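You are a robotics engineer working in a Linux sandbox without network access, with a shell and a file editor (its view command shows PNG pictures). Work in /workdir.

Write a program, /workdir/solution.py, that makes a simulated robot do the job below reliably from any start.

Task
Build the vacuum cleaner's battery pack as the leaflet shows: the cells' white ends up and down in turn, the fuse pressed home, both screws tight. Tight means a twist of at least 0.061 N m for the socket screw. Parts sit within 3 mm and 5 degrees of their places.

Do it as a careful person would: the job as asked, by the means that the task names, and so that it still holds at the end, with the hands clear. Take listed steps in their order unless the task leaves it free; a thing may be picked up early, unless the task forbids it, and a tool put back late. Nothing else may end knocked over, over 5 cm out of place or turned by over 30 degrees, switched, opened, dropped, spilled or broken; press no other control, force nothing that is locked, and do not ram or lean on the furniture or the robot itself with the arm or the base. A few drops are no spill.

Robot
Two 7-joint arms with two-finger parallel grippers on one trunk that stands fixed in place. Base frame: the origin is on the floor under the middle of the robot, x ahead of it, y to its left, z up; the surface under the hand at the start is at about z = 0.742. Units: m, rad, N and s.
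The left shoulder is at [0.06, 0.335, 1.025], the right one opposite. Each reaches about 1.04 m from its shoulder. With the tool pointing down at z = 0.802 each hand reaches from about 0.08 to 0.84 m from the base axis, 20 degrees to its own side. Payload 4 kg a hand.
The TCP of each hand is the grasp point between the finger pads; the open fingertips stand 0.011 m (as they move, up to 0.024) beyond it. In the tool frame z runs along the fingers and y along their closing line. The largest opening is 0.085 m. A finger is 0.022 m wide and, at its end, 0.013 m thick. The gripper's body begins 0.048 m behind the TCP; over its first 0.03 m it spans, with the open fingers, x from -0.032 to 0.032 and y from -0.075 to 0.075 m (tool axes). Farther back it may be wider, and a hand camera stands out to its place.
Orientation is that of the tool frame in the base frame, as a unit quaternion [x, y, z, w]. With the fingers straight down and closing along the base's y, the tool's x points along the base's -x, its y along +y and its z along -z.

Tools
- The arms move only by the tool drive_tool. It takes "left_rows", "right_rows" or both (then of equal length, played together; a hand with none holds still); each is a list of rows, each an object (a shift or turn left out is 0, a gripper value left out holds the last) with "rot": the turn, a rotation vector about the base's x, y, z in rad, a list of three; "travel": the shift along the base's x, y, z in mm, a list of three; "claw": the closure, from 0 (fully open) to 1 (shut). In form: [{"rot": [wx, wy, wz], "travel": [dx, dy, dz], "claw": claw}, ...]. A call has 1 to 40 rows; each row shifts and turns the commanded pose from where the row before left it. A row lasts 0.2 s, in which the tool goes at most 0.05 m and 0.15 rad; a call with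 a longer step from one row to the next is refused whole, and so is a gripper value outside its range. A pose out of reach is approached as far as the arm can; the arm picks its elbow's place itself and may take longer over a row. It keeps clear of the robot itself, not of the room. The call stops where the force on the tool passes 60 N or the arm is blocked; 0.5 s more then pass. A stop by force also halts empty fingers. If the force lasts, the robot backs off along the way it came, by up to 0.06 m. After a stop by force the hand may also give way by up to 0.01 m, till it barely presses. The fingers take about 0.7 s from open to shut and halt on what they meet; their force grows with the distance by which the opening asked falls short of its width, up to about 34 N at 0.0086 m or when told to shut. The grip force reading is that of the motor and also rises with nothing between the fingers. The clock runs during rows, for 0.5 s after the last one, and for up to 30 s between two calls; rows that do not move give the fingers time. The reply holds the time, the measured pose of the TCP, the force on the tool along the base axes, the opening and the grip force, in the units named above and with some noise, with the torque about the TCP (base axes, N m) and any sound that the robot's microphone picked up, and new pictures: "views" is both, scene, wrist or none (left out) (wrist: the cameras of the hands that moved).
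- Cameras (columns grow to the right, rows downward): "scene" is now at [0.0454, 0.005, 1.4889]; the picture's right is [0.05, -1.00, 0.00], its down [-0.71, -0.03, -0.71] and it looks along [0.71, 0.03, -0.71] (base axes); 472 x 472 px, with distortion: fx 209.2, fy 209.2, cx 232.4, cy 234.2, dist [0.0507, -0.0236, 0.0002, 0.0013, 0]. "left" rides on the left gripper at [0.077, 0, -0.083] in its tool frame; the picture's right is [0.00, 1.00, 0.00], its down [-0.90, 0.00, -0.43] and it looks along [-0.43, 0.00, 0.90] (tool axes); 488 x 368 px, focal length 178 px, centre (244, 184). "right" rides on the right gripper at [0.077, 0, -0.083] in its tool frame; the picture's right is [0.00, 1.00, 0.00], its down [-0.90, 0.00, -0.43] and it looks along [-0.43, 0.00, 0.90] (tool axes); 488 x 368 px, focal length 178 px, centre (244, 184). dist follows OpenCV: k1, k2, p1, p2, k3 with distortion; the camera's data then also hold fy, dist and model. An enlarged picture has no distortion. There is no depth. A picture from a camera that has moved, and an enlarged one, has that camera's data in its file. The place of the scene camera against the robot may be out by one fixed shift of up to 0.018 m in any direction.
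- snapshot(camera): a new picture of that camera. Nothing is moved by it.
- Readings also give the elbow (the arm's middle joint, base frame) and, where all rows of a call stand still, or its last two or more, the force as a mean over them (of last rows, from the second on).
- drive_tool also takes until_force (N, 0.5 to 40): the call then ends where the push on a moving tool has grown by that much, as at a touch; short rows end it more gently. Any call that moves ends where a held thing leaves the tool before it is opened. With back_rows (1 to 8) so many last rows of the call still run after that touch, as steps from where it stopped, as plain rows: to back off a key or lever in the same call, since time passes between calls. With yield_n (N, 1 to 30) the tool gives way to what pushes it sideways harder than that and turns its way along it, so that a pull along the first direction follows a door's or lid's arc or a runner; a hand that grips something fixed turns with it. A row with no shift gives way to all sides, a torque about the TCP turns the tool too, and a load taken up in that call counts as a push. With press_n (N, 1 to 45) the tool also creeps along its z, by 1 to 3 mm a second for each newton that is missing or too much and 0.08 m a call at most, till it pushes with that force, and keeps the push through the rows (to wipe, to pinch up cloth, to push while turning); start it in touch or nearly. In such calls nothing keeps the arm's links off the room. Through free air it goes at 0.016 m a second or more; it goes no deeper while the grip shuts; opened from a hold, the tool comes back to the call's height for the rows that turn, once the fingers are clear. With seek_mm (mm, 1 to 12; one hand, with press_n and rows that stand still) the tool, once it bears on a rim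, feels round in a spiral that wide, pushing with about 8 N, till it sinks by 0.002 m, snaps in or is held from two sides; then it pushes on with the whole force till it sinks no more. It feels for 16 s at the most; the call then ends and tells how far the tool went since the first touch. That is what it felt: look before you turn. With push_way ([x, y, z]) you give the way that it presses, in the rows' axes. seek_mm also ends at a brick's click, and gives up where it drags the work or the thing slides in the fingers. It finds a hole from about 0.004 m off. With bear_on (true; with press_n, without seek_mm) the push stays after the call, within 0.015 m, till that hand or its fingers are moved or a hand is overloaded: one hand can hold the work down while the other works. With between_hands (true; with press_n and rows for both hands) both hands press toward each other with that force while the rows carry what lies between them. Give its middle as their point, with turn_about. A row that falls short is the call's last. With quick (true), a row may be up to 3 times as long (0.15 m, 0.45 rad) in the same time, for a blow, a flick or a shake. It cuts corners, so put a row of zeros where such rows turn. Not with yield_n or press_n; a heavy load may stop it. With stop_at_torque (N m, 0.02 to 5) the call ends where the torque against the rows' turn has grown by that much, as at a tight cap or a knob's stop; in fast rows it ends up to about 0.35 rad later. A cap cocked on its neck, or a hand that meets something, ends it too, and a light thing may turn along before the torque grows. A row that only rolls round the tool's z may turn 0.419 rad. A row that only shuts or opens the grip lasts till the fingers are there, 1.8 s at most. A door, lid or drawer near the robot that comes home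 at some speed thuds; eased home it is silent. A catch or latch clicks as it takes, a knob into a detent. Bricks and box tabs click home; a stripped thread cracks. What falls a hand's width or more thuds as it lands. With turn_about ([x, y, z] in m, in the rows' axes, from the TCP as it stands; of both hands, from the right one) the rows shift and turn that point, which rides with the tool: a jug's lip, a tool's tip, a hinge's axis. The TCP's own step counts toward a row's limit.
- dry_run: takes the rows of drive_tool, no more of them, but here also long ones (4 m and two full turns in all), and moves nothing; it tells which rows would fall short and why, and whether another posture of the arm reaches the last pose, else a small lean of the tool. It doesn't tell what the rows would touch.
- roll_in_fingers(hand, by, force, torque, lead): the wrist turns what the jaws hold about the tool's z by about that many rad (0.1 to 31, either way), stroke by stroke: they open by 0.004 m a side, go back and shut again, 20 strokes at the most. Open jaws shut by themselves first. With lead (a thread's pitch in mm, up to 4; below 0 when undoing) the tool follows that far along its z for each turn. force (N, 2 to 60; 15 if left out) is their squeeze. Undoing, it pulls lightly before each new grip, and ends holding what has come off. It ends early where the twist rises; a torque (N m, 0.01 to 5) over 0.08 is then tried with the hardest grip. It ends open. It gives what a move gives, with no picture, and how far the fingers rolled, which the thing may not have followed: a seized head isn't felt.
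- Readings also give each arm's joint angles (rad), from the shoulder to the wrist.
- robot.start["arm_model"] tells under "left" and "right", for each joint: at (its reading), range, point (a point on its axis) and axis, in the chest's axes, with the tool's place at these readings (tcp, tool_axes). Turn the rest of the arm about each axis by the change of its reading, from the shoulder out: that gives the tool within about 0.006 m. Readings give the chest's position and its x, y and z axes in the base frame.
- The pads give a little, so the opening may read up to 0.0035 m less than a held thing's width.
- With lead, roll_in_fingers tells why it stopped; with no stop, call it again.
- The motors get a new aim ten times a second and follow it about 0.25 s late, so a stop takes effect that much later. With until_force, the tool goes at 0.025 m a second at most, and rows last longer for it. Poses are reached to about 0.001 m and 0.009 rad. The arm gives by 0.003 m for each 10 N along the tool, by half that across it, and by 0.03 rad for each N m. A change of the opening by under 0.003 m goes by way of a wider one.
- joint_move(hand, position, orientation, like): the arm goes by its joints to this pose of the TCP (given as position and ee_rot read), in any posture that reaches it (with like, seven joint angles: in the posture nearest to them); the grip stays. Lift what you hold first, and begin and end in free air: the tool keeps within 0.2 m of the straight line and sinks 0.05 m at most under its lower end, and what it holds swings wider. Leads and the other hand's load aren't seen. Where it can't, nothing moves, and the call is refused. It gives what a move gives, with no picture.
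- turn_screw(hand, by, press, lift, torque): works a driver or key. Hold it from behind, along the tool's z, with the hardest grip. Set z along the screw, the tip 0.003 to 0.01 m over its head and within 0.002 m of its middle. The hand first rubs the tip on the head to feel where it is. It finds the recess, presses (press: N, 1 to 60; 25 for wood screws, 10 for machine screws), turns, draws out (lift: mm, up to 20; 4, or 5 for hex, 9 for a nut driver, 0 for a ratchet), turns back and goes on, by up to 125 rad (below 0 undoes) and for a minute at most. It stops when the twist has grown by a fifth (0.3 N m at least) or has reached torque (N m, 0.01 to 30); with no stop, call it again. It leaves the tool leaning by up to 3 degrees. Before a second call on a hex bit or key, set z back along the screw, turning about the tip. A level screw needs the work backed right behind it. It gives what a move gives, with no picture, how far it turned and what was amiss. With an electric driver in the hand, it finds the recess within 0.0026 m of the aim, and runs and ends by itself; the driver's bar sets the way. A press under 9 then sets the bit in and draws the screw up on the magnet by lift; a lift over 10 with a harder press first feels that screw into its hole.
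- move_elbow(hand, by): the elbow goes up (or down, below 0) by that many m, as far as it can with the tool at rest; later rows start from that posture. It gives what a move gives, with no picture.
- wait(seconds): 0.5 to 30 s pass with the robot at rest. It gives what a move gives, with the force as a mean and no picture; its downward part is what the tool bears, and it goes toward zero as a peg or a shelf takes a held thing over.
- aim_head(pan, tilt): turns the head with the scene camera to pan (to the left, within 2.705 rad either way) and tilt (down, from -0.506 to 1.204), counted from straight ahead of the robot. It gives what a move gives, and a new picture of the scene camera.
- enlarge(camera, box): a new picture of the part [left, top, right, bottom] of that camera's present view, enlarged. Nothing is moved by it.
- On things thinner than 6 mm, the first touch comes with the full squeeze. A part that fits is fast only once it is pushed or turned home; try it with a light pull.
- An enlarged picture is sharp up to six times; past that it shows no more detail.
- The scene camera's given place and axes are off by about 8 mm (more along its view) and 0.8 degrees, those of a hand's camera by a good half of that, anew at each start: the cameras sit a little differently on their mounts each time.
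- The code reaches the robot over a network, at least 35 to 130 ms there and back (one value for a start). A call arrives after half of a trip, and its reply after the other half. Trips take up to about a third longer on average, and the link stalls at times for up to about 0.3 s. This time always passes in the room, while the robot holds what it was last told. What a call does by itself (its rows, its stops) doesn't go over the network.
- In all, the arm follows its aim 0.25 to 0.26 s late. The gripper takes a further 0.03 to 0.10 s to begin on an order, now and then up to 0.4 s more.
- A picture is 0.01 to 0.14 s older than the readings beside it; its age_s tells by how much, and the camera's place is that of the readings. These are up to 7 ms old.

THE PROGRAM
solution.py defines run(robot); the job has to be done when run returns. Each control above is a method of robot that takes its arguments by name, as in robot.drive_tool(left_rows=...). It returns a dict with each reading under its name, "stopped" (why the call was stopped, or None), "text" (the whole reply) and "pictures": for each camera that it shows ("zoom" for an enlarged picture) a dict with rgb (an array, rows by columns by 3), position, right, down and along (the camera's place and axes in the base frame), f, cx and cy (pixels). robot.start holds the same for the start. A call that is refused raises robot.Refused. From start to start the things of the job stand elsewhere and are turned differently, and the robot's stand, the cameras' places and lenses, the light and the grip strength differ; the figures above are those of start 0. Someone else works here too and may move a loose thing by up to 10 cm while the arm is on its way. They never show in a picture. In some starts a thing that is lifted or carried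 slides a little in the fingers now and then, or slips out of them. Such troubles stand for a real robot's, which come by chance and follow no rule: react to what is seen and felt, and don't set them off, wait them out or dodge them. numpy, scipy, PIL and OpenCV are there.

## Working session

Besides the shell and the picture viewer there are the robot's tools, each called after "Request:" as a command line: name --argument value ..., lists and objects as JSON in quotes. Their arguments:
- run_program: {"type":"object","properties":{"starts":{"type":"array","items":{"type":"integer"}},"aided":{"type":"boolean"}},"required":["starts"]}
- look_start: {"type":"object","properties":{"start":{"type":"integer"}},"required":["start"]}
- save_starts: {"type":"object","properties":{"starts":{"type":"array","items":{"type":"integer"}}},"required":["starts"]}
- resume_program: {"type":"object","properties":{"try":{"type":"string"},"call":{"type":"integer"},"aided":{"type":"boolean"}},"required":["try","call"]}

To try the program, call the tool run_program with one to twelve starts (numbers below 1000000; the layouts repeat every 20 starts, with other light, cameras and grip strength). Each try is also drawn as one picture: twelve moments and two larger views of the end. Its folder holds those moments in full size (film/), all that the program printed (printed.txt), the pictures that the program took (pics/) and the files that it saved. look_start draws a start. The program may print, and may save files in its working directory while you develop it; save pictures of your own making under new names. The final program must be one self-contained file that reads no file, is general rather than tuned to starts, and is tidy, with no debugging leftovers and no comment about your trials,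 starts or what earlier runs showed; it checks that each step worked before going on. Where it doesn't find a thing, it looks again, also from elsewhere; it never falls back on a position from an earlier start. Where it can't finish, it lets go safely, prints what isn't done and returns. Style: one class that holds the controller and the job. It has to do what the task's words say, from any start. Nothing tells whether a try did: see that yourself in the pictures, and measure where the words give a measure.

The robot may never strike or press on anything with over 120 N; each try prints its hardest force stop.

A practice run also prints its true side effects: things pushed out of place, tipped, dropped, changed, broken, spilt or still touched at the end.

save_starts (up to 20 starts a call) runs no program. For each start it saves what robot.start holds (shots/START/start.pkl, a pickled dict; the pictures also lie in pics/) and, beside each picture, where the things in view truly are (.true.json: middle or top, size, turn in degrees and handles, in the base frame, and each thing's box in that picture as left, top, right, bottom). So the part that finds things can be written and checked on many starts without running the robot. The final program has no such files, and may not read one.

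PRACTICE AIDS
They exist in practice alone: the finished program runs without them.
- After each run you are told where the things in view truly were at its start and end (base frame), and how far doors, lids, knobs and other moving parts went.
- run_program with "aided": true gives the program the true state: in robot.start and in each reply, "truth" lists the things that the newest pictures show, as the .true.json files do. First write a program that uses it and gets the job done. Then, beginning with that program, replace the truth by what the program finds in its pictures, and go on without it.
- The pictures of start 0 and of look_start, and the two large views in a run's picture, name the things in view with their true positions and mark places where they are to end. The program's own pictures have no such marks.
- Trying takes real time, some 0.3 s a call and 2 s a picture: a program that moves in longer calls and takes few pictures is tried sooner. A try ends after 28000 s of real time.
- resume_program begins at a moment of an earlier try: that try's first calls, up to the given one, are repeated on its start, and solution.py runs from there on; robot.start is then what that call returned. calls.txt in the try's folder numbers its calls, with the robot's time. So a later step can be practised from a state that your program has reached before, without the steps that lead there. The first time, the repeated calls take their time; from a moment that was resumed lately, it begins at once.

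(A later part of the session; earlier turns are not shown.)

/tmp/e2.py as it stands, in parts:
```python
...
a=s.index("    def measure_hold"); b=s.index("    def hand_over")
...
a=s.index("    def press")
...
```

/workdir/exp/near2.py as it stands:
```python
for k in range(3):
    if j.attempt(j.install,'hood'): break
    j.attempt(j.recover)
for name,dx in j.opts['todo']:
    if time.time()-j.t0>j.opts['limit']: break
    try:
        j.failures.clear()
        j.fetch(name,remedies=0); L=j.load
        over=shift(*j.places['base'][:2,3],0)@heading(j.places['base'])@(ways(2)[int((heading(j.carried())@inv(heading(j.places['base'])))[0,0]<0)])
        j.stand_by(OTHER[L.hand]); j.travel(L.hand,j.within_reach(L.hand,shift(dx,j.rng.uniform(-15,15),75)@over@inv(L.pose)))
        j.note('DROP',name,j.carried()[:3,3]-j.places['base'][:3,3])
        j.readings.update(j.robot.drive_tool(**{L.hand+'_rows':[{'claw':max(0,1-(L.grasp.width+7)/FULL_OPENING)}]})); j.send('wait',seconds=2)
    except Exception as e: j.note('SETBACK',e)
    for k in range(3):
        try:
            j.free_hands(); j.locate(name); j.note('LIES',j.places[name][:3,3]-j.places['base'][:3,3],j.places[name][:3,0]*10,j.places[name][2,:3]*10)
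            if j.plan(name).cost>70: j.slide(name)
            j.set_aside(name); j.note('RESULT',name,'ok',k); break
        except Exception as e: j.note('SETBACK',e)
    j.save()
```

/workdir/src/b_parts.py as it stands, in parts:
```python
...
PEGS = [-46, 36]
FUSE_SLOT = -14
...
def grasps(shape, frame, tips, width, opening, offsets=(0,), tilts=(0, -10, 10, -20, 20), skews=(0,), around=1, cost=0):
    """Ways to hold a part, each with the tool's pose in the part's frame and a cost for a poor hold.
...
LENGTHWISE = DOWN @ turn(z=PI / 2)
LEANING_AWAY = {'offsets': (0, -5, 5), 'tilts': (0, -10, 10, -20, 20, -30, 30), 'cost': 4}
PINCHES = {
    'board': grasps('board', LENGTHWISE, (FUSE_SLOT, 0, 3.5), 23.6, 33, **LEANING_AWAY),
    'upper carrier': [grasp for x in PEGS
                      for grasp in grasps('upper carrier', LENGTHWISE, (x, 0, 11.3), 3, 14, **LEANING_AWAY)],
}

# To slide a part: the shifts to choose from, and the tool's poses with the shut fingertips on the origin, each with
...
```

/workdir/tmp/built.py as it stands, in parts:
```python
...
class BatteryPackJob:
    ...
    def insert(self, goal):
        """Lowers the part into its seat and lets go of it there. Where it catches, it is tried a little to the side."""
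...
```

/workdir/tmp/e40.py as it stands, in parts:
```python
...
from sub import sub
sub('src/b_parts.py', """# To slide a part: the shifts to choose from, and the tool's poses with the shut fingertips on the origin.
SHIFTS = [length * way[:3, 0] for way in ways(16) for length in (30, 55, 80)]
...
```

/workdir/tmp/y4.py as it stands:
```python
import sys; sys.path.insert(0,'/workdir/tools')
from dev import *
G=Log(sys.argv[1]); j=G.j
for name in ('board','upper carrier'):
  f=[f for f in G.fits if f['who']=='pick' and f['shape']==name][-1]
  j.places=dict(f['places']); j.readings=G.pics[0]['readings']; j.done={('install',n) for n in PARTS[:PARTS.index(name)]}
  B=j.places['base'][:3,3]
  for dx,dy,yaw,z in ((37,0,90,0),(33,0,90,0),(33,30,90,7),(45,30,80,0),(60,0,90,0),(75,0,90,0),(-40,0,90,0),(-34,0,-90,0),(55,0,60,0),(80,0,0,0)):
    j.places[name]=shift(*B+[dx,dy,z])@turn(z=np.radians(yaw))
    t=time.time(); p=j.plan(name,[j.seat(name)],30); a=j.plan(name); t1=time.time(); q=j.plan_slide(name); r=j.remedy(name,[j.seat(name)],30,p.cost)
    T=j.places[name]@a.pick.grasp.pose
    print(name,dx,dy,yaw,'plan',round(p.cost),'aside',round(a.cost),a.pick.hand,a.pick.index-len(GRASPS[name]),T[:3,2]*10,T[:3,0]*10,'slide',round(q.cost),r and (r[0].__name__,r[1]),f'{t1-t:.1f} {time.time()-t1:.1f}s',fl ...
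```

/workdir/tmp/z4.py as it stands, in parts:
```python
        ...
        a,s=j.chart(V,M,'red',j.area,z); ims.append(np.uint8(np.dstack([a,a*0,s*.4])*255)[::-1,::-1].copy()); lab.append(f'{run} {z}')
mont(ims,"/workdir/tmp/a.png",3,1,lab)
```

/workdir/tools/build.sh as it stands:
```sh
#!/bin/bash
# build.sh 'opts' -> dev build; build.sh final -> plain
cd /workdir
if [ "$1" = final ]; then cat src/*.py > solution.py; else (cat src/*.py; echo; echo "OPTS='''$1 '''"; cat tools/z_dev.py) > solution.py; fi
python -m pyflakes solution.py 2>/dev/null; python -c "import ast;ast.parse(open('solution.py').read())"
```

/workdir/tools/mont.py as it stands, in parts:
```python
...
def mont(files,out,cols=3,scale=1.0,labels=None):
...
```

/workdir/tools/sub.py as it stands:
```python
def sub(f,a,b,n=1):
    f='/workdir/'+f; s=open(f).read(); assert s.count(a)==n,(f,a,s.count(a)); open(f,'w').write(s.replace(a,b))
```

```bash
cd /workdir; cat > tmp/e42.py <<'EOF'
import sys; sys.path.insert(0,'/workdir/tools')
from sub import sub
sub('src/b_parts.py', """LEANING_AWAY = {'offsets': (0, -5, 5), 'tilts': (0, -10, 10, -20, 20, -30, 30), 'cost': 4}
PINCHES = {
    'board': grasps('board', LENGTHWISE, (FUSE_SLOT, 0, 3.5), 23.6, 33, **LEANING_AWAY),
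    'upper carrier': [grasp for x in PEGS
                      for grasp in grasps('upper carrier', LENGTHWISE, (x, 0, 11.3), 3, 14, **LEANING_AWAY)],
}
""", """PINCHES = {
    'board': grasps('board', LENGTHWISE, (FUSE_SLOT, 0, 3.5), 23.6, 33, (0, -5, 5), range(-30, 31, 10), cost=4),
    'upper carrier': [grasp for x in PEGS for tilt in range(-24, 25, 8) for grasp in grasps(
        'upper carrier', LENGTHWISE, (x, 0, 11), 3, 14, [np.clip(tilt / 2, -8, 8)], [tilt], cost=4)],
}
""")
EOF
python tmp/e42.py; timeout 500 python tmp/y4.py 036_start103 2>&1 | tail -10; cat tmp/pl.py; cat tmp/brief.py
```

```text
upper carrier 37 0 90 plan 195 aside 32 left 27 [-4.07  0.   -9.14] [ 9.14  0.   -4.07] slide 66 ('set_aside', 'upper carrier') 3.3 11.2s
upper carrier 33 0 90 plan 197 aside 40 left 27 [-4.07  0.   -9.14] [ 9.14  0.   -4.07] slide 72 ('set_aside', 'upper carrier') 2.3 10.9s
upper carrier 33 30 90 plan 197 aside 38 left 11 [-2.76  0.   -9.61] [ 9.61  0.   -2.76] slide 30 ('set_aside', 'upper carrier') 2.8 11.4s
upper carrier 45 30 80 plan 195 aside 27 left 23 [-1.37  0.24 -9.9 ] [ 9.75 -1.72 -1.39] slide 7 ('set_aside', 'upper carrier') 2.3 10.0s
upper carrier 60 0 90 plan 41 aside 18 left -73 [  0.   0. -10.] [ 0. 10.  0.] slide 8 None 2.6 6.6s
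upper carrier 75 0 90 plan 48 aside 24 left -69 [  0.   0. -10.] [ 0. 10.  0.] slide 9 None 2.1 6.1s
upper carrier -40 0 90 plan 195 aside 31 left 3 [ 2.76  0.   -9.61] [9.61 0.   2.76] slide 23 ('set_aside', 'upper carrier') 2.3 8.1s
upper carrier -34 0 -90 plan 194 aside 35 left 26 [ 4.07  0.   -9.14] [9.14 0.   4.07] slide 42 ('set_aside', 'upper carrier') 2.0 7.9s
upper carrier 55 0 60 plan 73 aside 49 left -69 [  0.   0. -10.] [5.   8.66 0.  ] slide 47 None 2.0 7.8s
upper carrier 80 0 0 plan 159 aside 150 left -145 [  0.   0. -10.] [10.  0.  0.] slide 68 ('slide', 'upper carrier') 2.0 14.8s
"""Views from a run's plain pictures (no log.pkl)."""
import sys,json; sys.path.insert(0,'/workdir/tools')
from dev import *
class Plain:
    def __init__(s,run,base):
        s.dir=f'/workdir/runs/{run}/pics/'; s.ids=sorted(int(f.split('/')[-1].split('_')[0]) for f in glob.glob(s.dir+'*_zoom.png'))
        r={h+'_'+k:v for h in HANDS for k,v in dict(position=[0,SIDE[h]*2,3],ee_rot=[0,1,0,0],width=.085).items()}
        s.j=j=BatteryPackJob(SimpleNamespace(start=r)); j.places={'base':shift(*base)@turn(z=-PI/2)}
        V=[s.view(i,HANDS[k%2]) for k,i in enumerate(s.ids[:10])][2:]
        print('calibrated',j.calibrate(V)); j.area=WORK_AREA+j.places['base'][:2,3]; j.places['jig']=j.places['base']
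        for h in HANDS: D=inv(CAMERA_MOUNT)@j.mounts[h]; print(h,D[:3,3],Rotation.from_matrix(D[:3,:3]).as_rotvec()*1000)
    def view(s,i,hand,width=85,other=None):
        d={k:np.array(v) for k,v in json.load(open(s.dir+f'{i:03d}_zoom.json')).items()}; d['rgb']=cv2.imread(s.dir+f'{i:03d}_zoom.png')[...,::-1].copy()
        fr=shift(*d['position']*1000); fr[:3,:3]=Rotation.from_matrix(np.column_stack([d[a] for a in('right','down','along')])).as_matrix(); T=fr@inv(CAMERA_MOUNT)
        R=s.j.readings; R[hand+'_position']=T[:3,3]/1000; R[hand+'_ee_rot']=Rotation.from_matrix(T[:3,:3]).as_quat(); R[hand+'_width']=width/1000
        v=s.j.develop(hand,d); v.rgb=d['rgb']; return v
def show(P): return f'{P[:3,3]} rot {np.degrees(Rotation.from_matrix((turn(z=PI/2)@P)[:3,:3]).as_rotvec())}'
import sys,re
last=None; out=[]
for l in open(f'/workdir/runs/{sys.argv[1]}/log.txt'):
    l=l.rstrip(); m=re.search(r'^\[(\d+) .*fit \d+ (\w+) ([a-z ]+) q=(\S+)',l)
    if m and m[2] in('measure_hold','pick','find_base'):
        key=(m[1],m[2],m[3])
        if last and last[0]==key:
            if float(m[4])>last[1]: out[-1]=l; last=(key,float(m[4]))
            continue
        last=(key,float(m[4]))
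    else: last=None
    out.append(l)
for l in out:
    if not re.search(sys.argv[2] if len(sys.argv)>2 else 'XXX',l): print(re.sub(r' +',' ',re.sub(r' t=\d+ r=\d+','',l))[:150])
```

```bash
cd /workdir; tools/build.sh final; awk 'length>120{print FILENAME": "FNR}' solution.py; wc -l solution.py; python - <<'EOF'
import ast,re
s=open('/workdir/solution.py').read(); t=ast.parse(s)
names=[n.name for n in ast.walk(t) if isinstance(n,ast.FunctionDef)]+[x.id for n in t.body if isinstance(n,ast.Assign) for tt in n.targets for x in ast.walk(tt) if isinstance(x,ast.Name)]
print([n for n in names if len(re.findall(r'\b'+n+r'\b',s))<2])
import time; t=time.time(); exec(compile(s,'s','exec'),{}); print(time.time()-t)
EOF
rm -rf exp/src_v10; cp -r src exp/src_v10; md5sum solution.py
```

```text
1520 solution.py
['__init__']
2.325272560119629
816bd18841a79f6ba3f90ffbe99a274d  solution.py
```

Request:
run_program --starts '[220,226,231,238]'

```text
start 220: the program ran to its end; ended at 1525 s after 896 calls; force stops 0; side effects: none; picture: runs/042_start220/film.png
truly, at the start (base frame, m): lower cell carrier middle [0.44, 0.271, 0.748], turned -112.0 degrees; pack cell middle [0.55, -0.12, 0.755], turned -86.0 degrees; pack cell middle [0.552, -0.153, 0.755], turned -86.0 degrees; pack cell middle [0.554, -0.186, 0.755], turned -86.0 degrees; pack cell middle [0.557, -0.219, 0.755], turned -86.0 degrees; pack cell middle [0.559, -0.252, 0.755], turned -86.0 degrees; pack cell middle [0.561, -0.285, 0.755], turned -86.0 degrees; upper cell carrier middle [0.515, 0.274, 0.75], turned -94.0 degrees; protection board middle [0.612, 0.341, 0.756], turned -34.0 degrees; pack hood middle [0.745, 0.303, 0.787], turned 74.0 degrees; pack fuse middle [0.742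, -0.047, 0.744], turned 105.0 degrees; board rest middle [0.586, 0.319, 0.748], turned -80.0 degrees; hex screwdriver middle [0.704, -0.202, 0.823], turned -101.0 degrees; new cell tray middle [0.556, -0.203, 0.747], turned -86.0 degrees; pack base middle [0.545, 0.062, 0.79], turned -90.0 degrees; fuse block middle [0.665, 0.095, 0.747], turned -90.0 degrees
truly, at the end (base frame, m): lower cell carrier middle [0.546, 0.056, 0.752], turned -90.0 degrees; pack cell middle [0.546, 0.108, 0.781], turned 0.0 degrees; pack cell middle [0.546, 0.066, 0.781], turned -1.0 degrees; pack cell middle [0.546, 0.024, 0.781], turned -1.0 degrees; pack cell middle [0.547, 0.087, 0.781], turned 180.0 degrees; pack cell middle [0.546, 0.045, 0.781], turned 179.0 degrees; pack cell middle [0.546, 0.003, 0.781], turned -180.0 degrees; upper cell carrier middle [0.546, 0.056, 0.815], turned -90.0 degrees; protection board middle [0.546, 0.055, 0.821], turned -90.0 degrees; pack hood middle [0.545, 0.056, 0.797], turned 90.0 degrees; pack fuse middle [0.546, 0.07, 0.828], turned -90.0 degrees; hex screwdriver middle [0.704, -0.204, 0.822], turned -101.0 degrees; new cell tray middle [0.556, -0.203, 0.747], turned -86.0 degrees; board rest middle [0.585, 0.318, 0.748], turned -80.0 degrees; screwdriver stand middle [0.704, -0.203, 0.765], turned -101.0 degrees; screw block middle [0.655, -0.095, 0.748], turned -90.0 degrees
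The battery pack is built.

start 226: the program ran to its end; ended at 1677 s after 965 calls; force stops 0; side effects: none; picture: runs/042_start226/film.png
truly, at the start (base frame, m): lower cell carrier middle [0.346, 0.356, 0.748], turned -99.0 degrees; pack cell middle [0.442, -0.034, 0.755], turned -96.0 degrees; pack cell middle [0.439, -0.067, 0.755], turned -96.0 degrees; pack cell middle [0.435, -0.1, 0.755], turned -96.0 degrees; pack cell middle [0.432, -0.133, 0.755], turned -96.0 degrees; pack cell middle [0.428, -0.166, 0.755], turned -96.0 degrees; pack cell middle [0.425, -0.199, 0.755], turned -96.0 degrees; upper cell carrier middle [0.512, 0.249, 0.75], turned -100.0 degrees; protection board middle [0.386, 0.383, 0.746], turned 81.0 degrees; pack hood middle [0.624, 0.387, 0.787], turned 87.0 degrees; pack fuse middle [0.647, 0.263, 0.744], turned 6.0 degrees; socket screw middle [0.374, 0.238, 0.752], turned -106.0 degrees; socket screw middle [0.348, 0.006, 0.752], turned -60.0 degrees; hex screwdriver middle [0.546, -0.118, 0.823], turned -67.0 degrees; new cell tray middle [0.433, -0.116, 0.747], turned -96.0 degrees; pack base middle [0.445, 0.162, 0.79], turned -90.0 degrees
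truly, at the end (base frame, m): lower cell carrier middle [0.446, 0.155, 0.752], turned 90.0 degrees; pack cell middle [0.447, 0.207, 0.781], turned 0.0 degrees; pack cell middle [0.446, 0.166, 0.781], turned 0.0 degrees; pack cell middle [0.446, 0.123, 0.781], turned 1.0 degrees; pack cell middle [0.446, 0.186, 0.781], turned 180.0 degrees; pack cell middle [0.447, 0.145, 0.781], turned 180.0 degrees; upper cell carrier middle [0.446, 0.155, 0.815], turned -90.0 degrees; protection board middle [0.446, 0.155, 0.821], turned -90.0 degrees; pack hood middle [0.446, 0.155, 0.797], turned 90.0 degrees; pack fuse middle [0.446, 0.17, 0.828], turned -91.0 degrees; socket screw middle [0.446, 0.23, 0.836], turned -87.0 degrees; hex screwdriver middle [0.55, -0.119, 0.822], turned -67.0 degrees; screwdriver stand middle [0.548, -0.12, 0.765], turned -67.0 degrees; board rest middle [0.5, 0.395, 0.748], turned -90.0 degrees; new cell tray middle [0.433, -0.116, 0.747], turned -96.0 degrees; screw block middle [0.555, 0.005, 0.748], turned -90.0 degrees
The battery pack is built.

start 231: the program ran to its end; ended at 1756 s after 1014 calls; force stops 0; side effects: none; picture: runs/042_start231/film.png
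truly, at the start (base frame, m): lower cell carrier middle [0.312, 0.375, 0.748], turned 78.0 degrees; pack cell middle [0.316, -0.1, 0.755], turned -78.0 degrees; pack cell middle [0.322, -0.132, 0.755], turned -78.0 degrees; pack cell middle [0.329, -0.164, 0.755], turned -78.0 degrees; pack cell middle [0.336, -0.197, 0.755], turned -78.0 degrees; pack cell middle [0.342, -0.229, 0.755], turned -78.0 degrees; pack cell middle [0.349, -0.261, 0.755], turned -78.0 degrees; upper cell carrier middle [0.31, 0.19, 0.75], turned 84.0 degrees; protection board middle [0.325, 0.399, 0.76], turned 58.0 degrees; pack hood middle [0.551, 0.411, 0.787], turned -117.0 degrees; pack fuse middle [0.466, 0.152, 0.744], turned 33.0 degrees; socket screw middle [0.478, 0.102, 0.752], turned 168.0 degrees; hex screwdriver middle [0.514, -0.141, 0.823], turned -109.0 degrees; board rest middle [0.45, 0.345, 0.748], turned -90.0 degrees; fuse block middle [0.515, 0.145, 0.747], turned -90.0 degrees; pack base middle [0.395, 0.112, 0.79], turned -90.0 degrees
truly, at the end (base frame, m): lower cell carrier middle [0.396, 0.105, 0.752], turned 90.0 degrees; pack cell middle [0.396, 0.158, 0.781], turned -1.0 degrees; pack cell middle [0.396, 0.116, 0.781], turned 0.0 degrees; upper cell carrier middle [0.396, 0.106, 0.815], turned -90.0 degrees; protection board middle [0.397, 0.105, 0.821], turned -90.0 degrees; pack hood middle [0.396, 0.105, 0.797], turned -90.0 degrees; pack fuse middle [0.397, 0.12, 0.828], turned -89.0 degrees; socket screw middle [0.396, 0.03, 0.836], turned 103.0 degrees; hex screwdriver middle [0.513, -0.143, 0.822], turned -66.0 degrees; board rest middle [0.446, 0.385, 0.748], turned -85.0 degrees; screwdriver stand middle [0.513, -0.143, 0.765], turned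 -110.0 degrees; new cell tray middle [0.332, -0.18, 0.747], turned -78.0 degrees; screw block middle [0.505, -0.045, 0.748], turned -90.0 degrees; fuse block middle [0.515, 0.145, 0.747], turned -90.0 degrees; pack base middle [0.396, 0.112, 0.79], turned -90.0 degrees; leaflet middle [0.736, 0.022, 0.875], turned -106.0 degrees
Setback in tighten screw 1: the driver has slipped out of the right hand
Setback in recover: stopped in row 1 (right hand): the held thing left the tool; the commanded pose is now the measured one
The battery pack is built.

start 238: the program ran to its end; ended at 1623 s after 909 calls; force stops 0; side effects: none; picture: runs/042_start238/film.png
truly, at the start (base frame, m): lower cell carrier middle [0.549, 0.329, 0.748], turned -103.0 degrees; pack cell middle [0.391, -0.082, 0.755], turned -87.0 degrees; pack cell middle [0.393, -0.115, 0.755], turned -87.0 degrees; pack cell middle [0.395, -0.148, 0.755], turned -87.0 degrees; pack cell middle [0.396, -0.181, 0.755], turned -87.0 degrees; pack cell middle [0.398, -0.214, 0.755], turned -87.0 degrees; pack cell middle [0.4, -0.247, 0.755], turned -87.0 degrees; upper cell carrier middle [0.374, 0.257, 0.75], turned -121.0 degrees; protection board middle [0.57, 0.205, 0.747], turned 122.0 degrees; pack hood middle [0.649, 0.382, 0.787], turned -66.0 degrees; pack fuse middle [0.384, 0.028, 0.744], turned 82.0 degrees; socket screw middle [0.331, 0.073, 0.752], turned -152.0 degrees; hex screwdriver middle [0.607, -0.199, 0.823], turned -87.0 degrees; screw block middle [0.555, -0.095, 0.748], turned -90.0 degrees; screwdriver stand middle [0.608, -0.201, 0.765], turned -87.0 degrees; new cell tray middle [0.396, -0.164, 0.747], turned -87.0 degrees
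truly, at the end (base frame, m): lower cell carrier middle [0.446, 0.055, 0.752], turned -90.0 degrees; pack cell middle [0.446, 0.107, 0.781], turned -1.0 degrees; pack cell middle [0.446, 0.066, 0.781], turned 0.0 degrees; pack cell middle [0.446, 0.023, 0.781], turned 0.0 degrees; pack cell middle [0.446, 0.086, 0.781], turned -180.0 degrees; pack cell middle [0.446, 0.045, 0.781], turned 180.0 degrees; pack cell middle [0.447, 0.002, 0.781], turned -180.0 degrees; upper cell carrier middle [0.447, 0.055, 0.815], turned -90.0 degrees; protection board middle [0.447, 0.055, 0.821], turned -90.0 degrees; pack hood middle [0.446, 0.056, 0.797], turned -90.0 degrees; pack fuse middle [0.447, 0.068, 0.828], turned -91.0 degrees; hex screwdriver middle [0.608, -0.203, 0.823], turned -87.0 degrees; board rest middle [0.5, 0.295, 0.748], turned -90.0 degrees; new cell tray middle [0.396, -0.164, 0.747], turned -87.0 degrees; screwdriver stand middle [0.608, -0.201, 0.765], turned -87.0 degrees; screw block middle [0.555, -0.095, 0.748], turned -90.0 degrees
Setback in install lower carrier: the lower carrier is not where it was
The battery pack is built.
```

View /workdir/runs/042_start231/film.png

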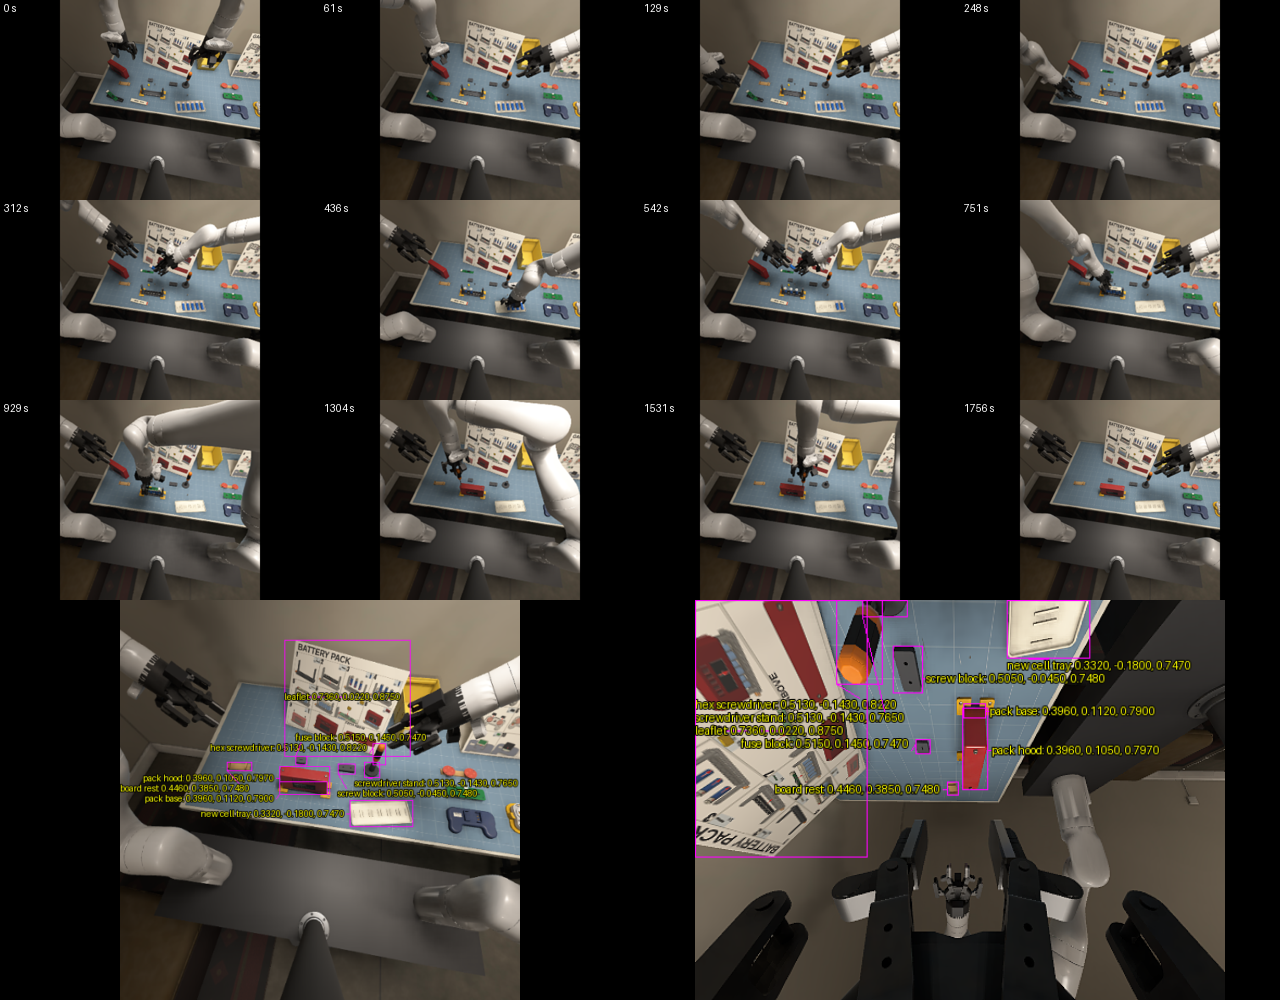

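```bash
cd /workdir; ls runs/042_start231 runs/042_start231/film; grep -n "left the tool\|thud\|slip" runs/042_start231/calls.txt | head; wc -l runs/042_start231/calls.txt; tail -5 runs/042_start231/calls.txt | cut -c1-200
```

```text
runs/042_start231:
calls.txt
film
film.png
pics
printed.txt
solution.py

runs/042_start231/film:
00_0s.png
01_61s.png
02_129s.png
03_248s.png
04_312s.png
05_436s.png
06_542s.png
07_751s.png
08_929s.png
09_1304s.png
10_1531s.png
11_1756s.png
1014 runs/042_start231/calls.txt
1010 1749.2 s drive_tool
1011 1750.1 s drive_tool
1012 1751.3 s drive_tool
1013 1752.8 s drive_tool
1014 1755.5 s drive_tool
```

```bash
cd /workdir; python - <<'EOF'
import cv2,glob,numpy as np
fs=sorted(glob.glob('runs/042_start231/film/*.png'))
im=[cv2.imread(f) for f in fs]; print(im[0].shape)
H,W=im[0].shape[:2]
cr=[cv2.resize(i[int(H*.22):int(H*.58),int(W*.12):int(W*.6)],(440,330),interpolation=cv2.INTER_CUBIC) for i in im]
for c,f in zip(cr,fs): cv2.putText(c,f.split('_')[-1][:-4],(5,20),0,.7,(0,255,255),2)
cv2.imwrite('tmp/a.png',np.vstack([np.hstack(cr[i:i+4]) for i in (0,4,8)]))
rows=[]
for r in (220,226,231,238):
    fs=sorted(glob.glob(f'runs/042_start{r}/pics/*_zoom.png'),key=lambda f:int(f.split('/')[-1].split('_')[0])); print(r,len(fs),fs[-1])
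    rows.append(np.hstack([cv2.resize(cv2.imread(f),(300,226)) for f in fs[-8:-2]]))
cv2.imwrite('tmp/b.png',np.vstack(rows))
EOF
cat tools/mont.py
```

```text
(400, 640, 3)
220 141 runs/042_start220/pics/933_zoom.png
226 143 runs/042_start226/pics/999_zoom.png
231 153 runs/042_start231/pics/1051_zoom.png
238 147 runs/042_start238/pics/941_zoom.png
import sys, numpy as np
from PIL import Image, ImageDraw
def mont(files,out,cols=3,scale=1.0,labels=None):
    ims=[Image.open(f).convert('RGB') if isinstance(f,str) else Image.fromarray(f) for f in files]
    ims=[i.resize((int(i.width*scale),int(i.height*scale)),Image.LANCZOS) for i in ims]
    w=max(i.width for i in ims);h=max(i.height for i in ims)
    rows=(len(ims)+cols-1)//cols
    M=Image.new('RGB',(w*cols,h*rows))
    for k,i in enumerate(ims):
        M.paste(i,((k%cols)*w,(k//cols)*h))
        l=labels[k] if labels else (files[k].split('/')[-1] if isinstance(files[k],str) else str(k))
        ImageDraw.Draw(M).text(((k%cols)*w+3,(k//cols)*h+3),l,fill=(255,255,0))
    M.save(out)
if __name__=='__main__':
    mont(sys.argv[4:],sys.argv[1],int(sys.argv[2]),float(sys.argv[3]))
```

View /workdir/tmp/a.png

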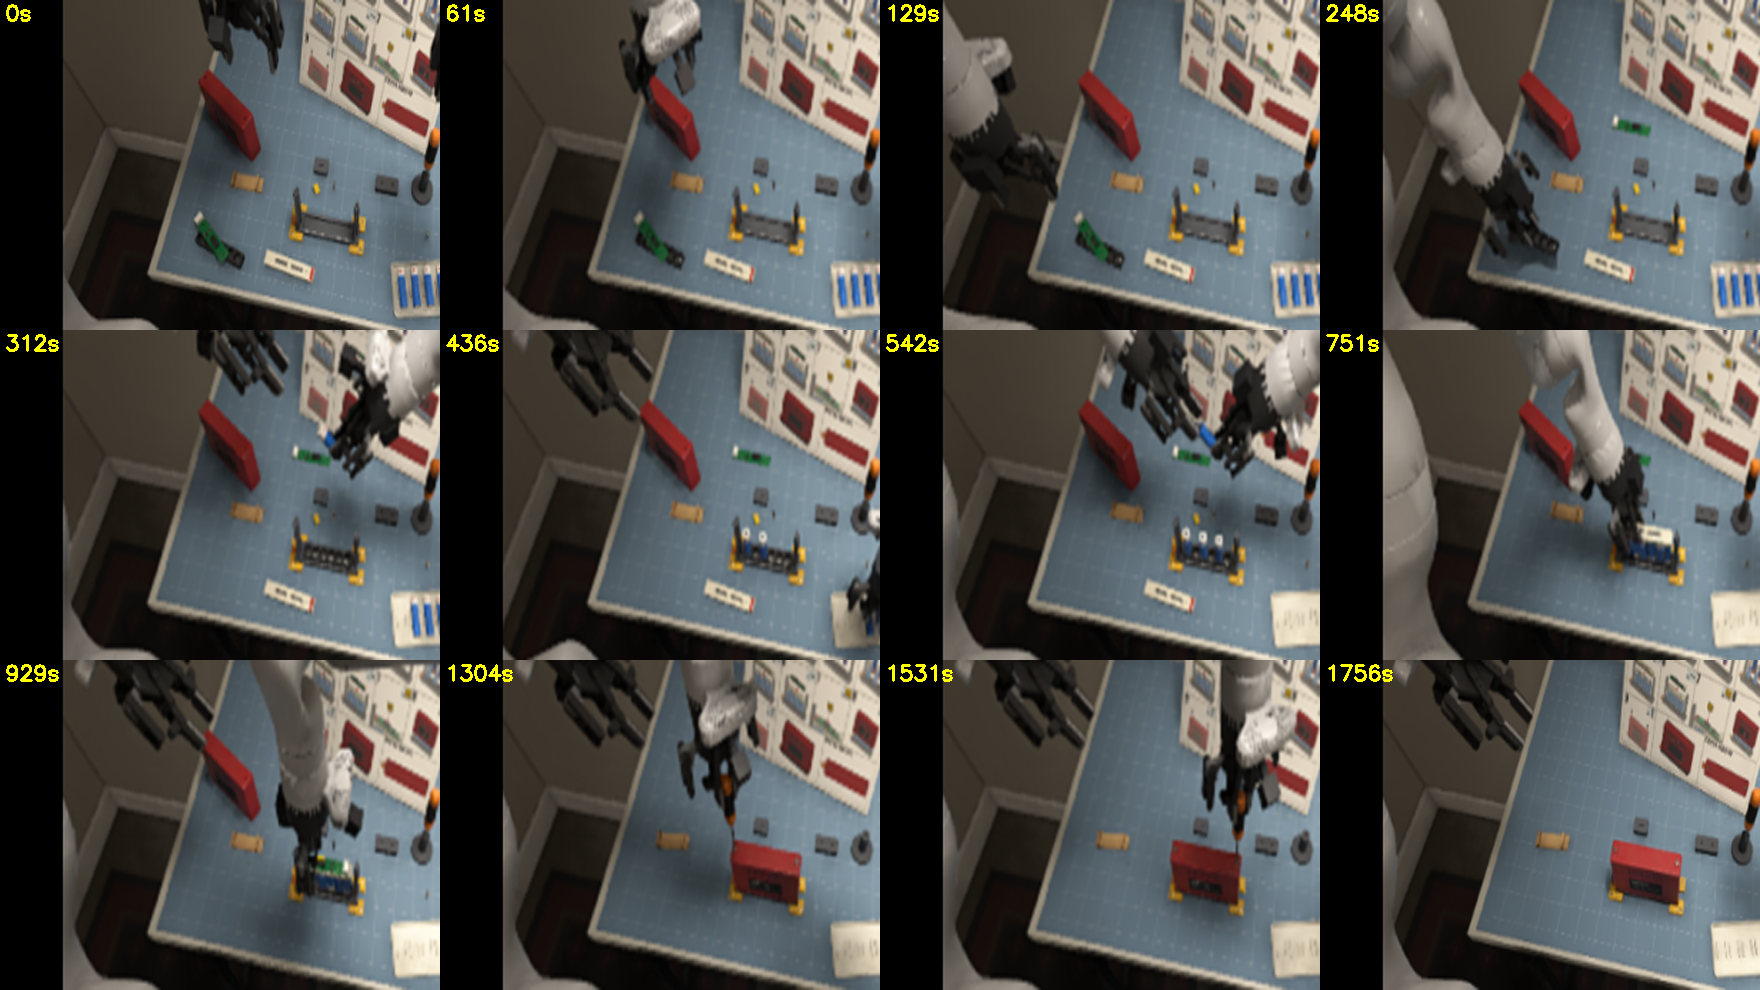

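View /workdir/tmp/b.png

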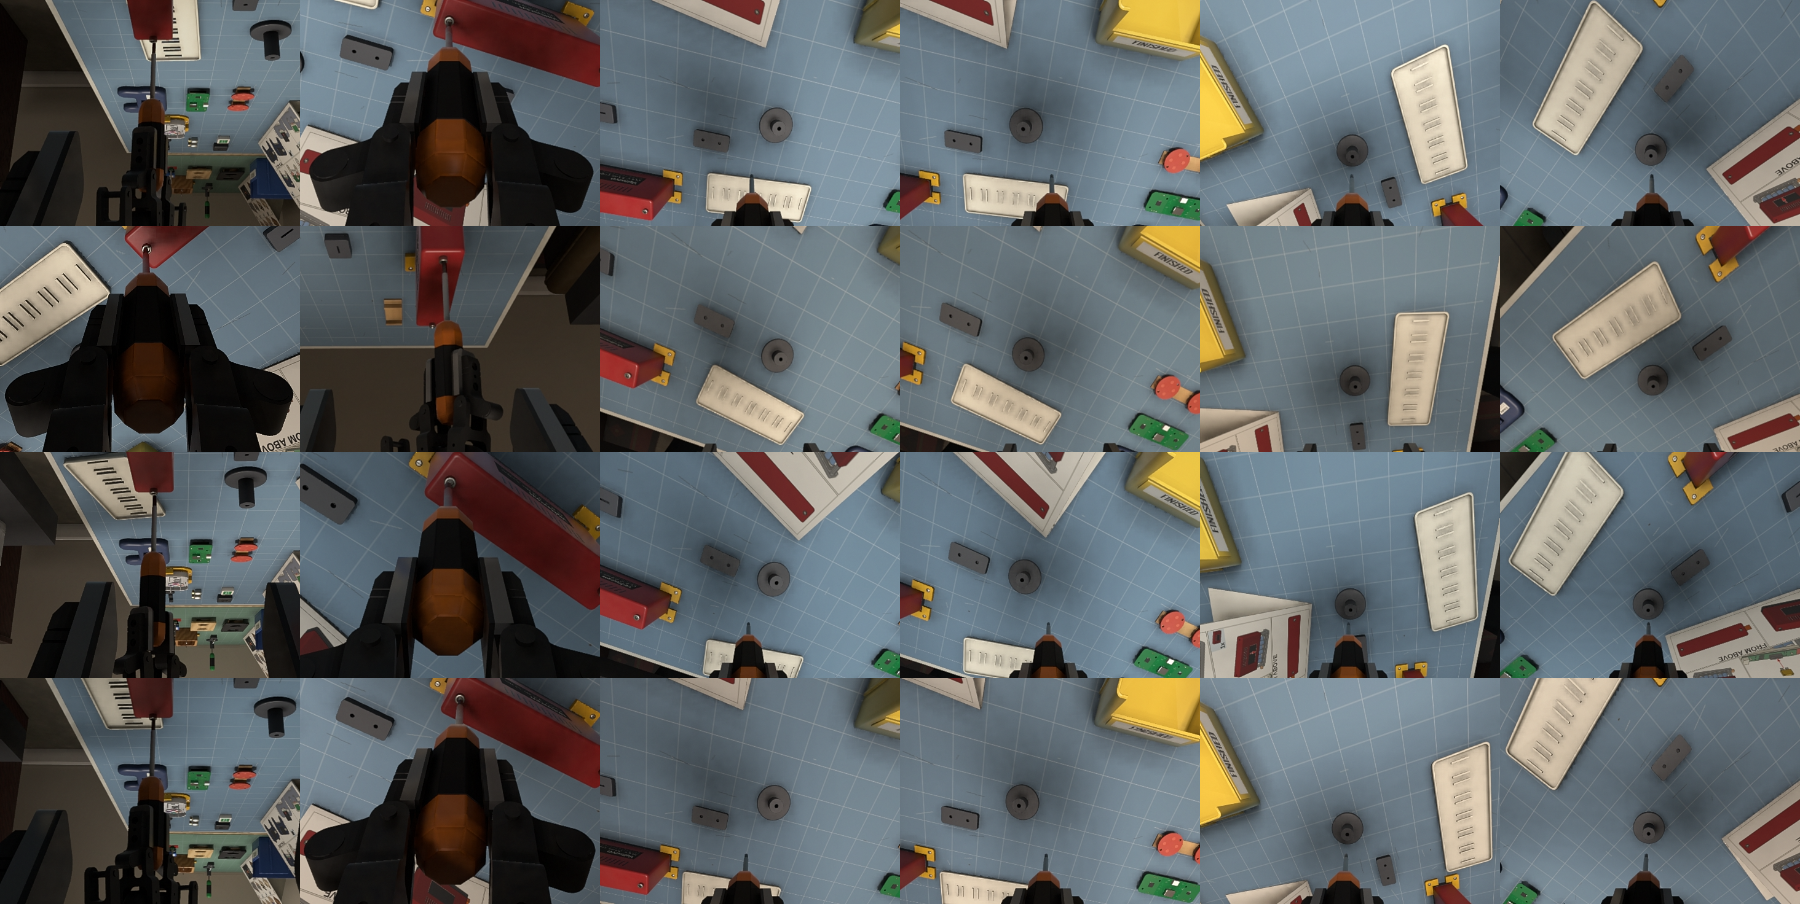

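```bash
cd /workdir; awk '$2>929 && $2<1310 && ($4=="enlarge")' runs/042_start231/calls.txt | tr '\n' ';' | cut -c1-1500; echo; python - <<'EOF'
import cv2,glob,numpy as np,sys
sys.path.insert(0,'tools'); from mont import mont
L=[l.split() for l in open('runs/042_start231/calls.txt')]
T=[float(l[1]) for l in L if l[3]=='enlarge']
fs=sorted(glob.glob('runs/042_start231/pics/*_zoom.png'),key=lambda f:int(f.split('/')[-1].split('_')[0])); print(len(T),len(fs))
S=[(f,t) for f,t in zip(fs,T) if 929<t<1310]
mont([f for f,t in S],'tmp/a.png',7,.55,[f"{f.split('/')[-1][:-9]} {t:.0f}s" for f,t in S])
EOF
```

```text
536 929.9 s enlarge;537 930.2 s enlarge;541 938.2 s enlarge;555 955.0 s enlarge;556 955.4 s enlarge;575 981.8 s enlarge;576 982.1 s enlarge;581 994.6 s enlarge;592 1007.5 s enlarge;593 1007.9 s enlarge;608 1029.4 s enlarge;609 1029.9 s enlarge;613 1038.7 s enlarge;626 1053.5 s enlarge;627 1053.9 s enlarge;640 1070.7 s enlarge;641 1071.1 s enlarge;644 1076.3 s enlarge;667 1111.5 s enlarge;670 1114.5 s enlarge;673 1127.5 s enlarge;676 1136.8 s enlarge;681 1177.4 s enlarge;682 1178.0 s enlarge;687 1194.6 s enlarge;704 1218.4 s enlarge;705 1218.9 s enlarge;717 1240.9 s enlarge;718 1241.4 s enlarge;722 1252.7 s enlarge;723 1253.2 s enlarge;735 1277.5 s enlarge;736 1278.1 s enlarge;751 1305.0 s enlarge;752 1305.5 s enlarge;

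153 153
```

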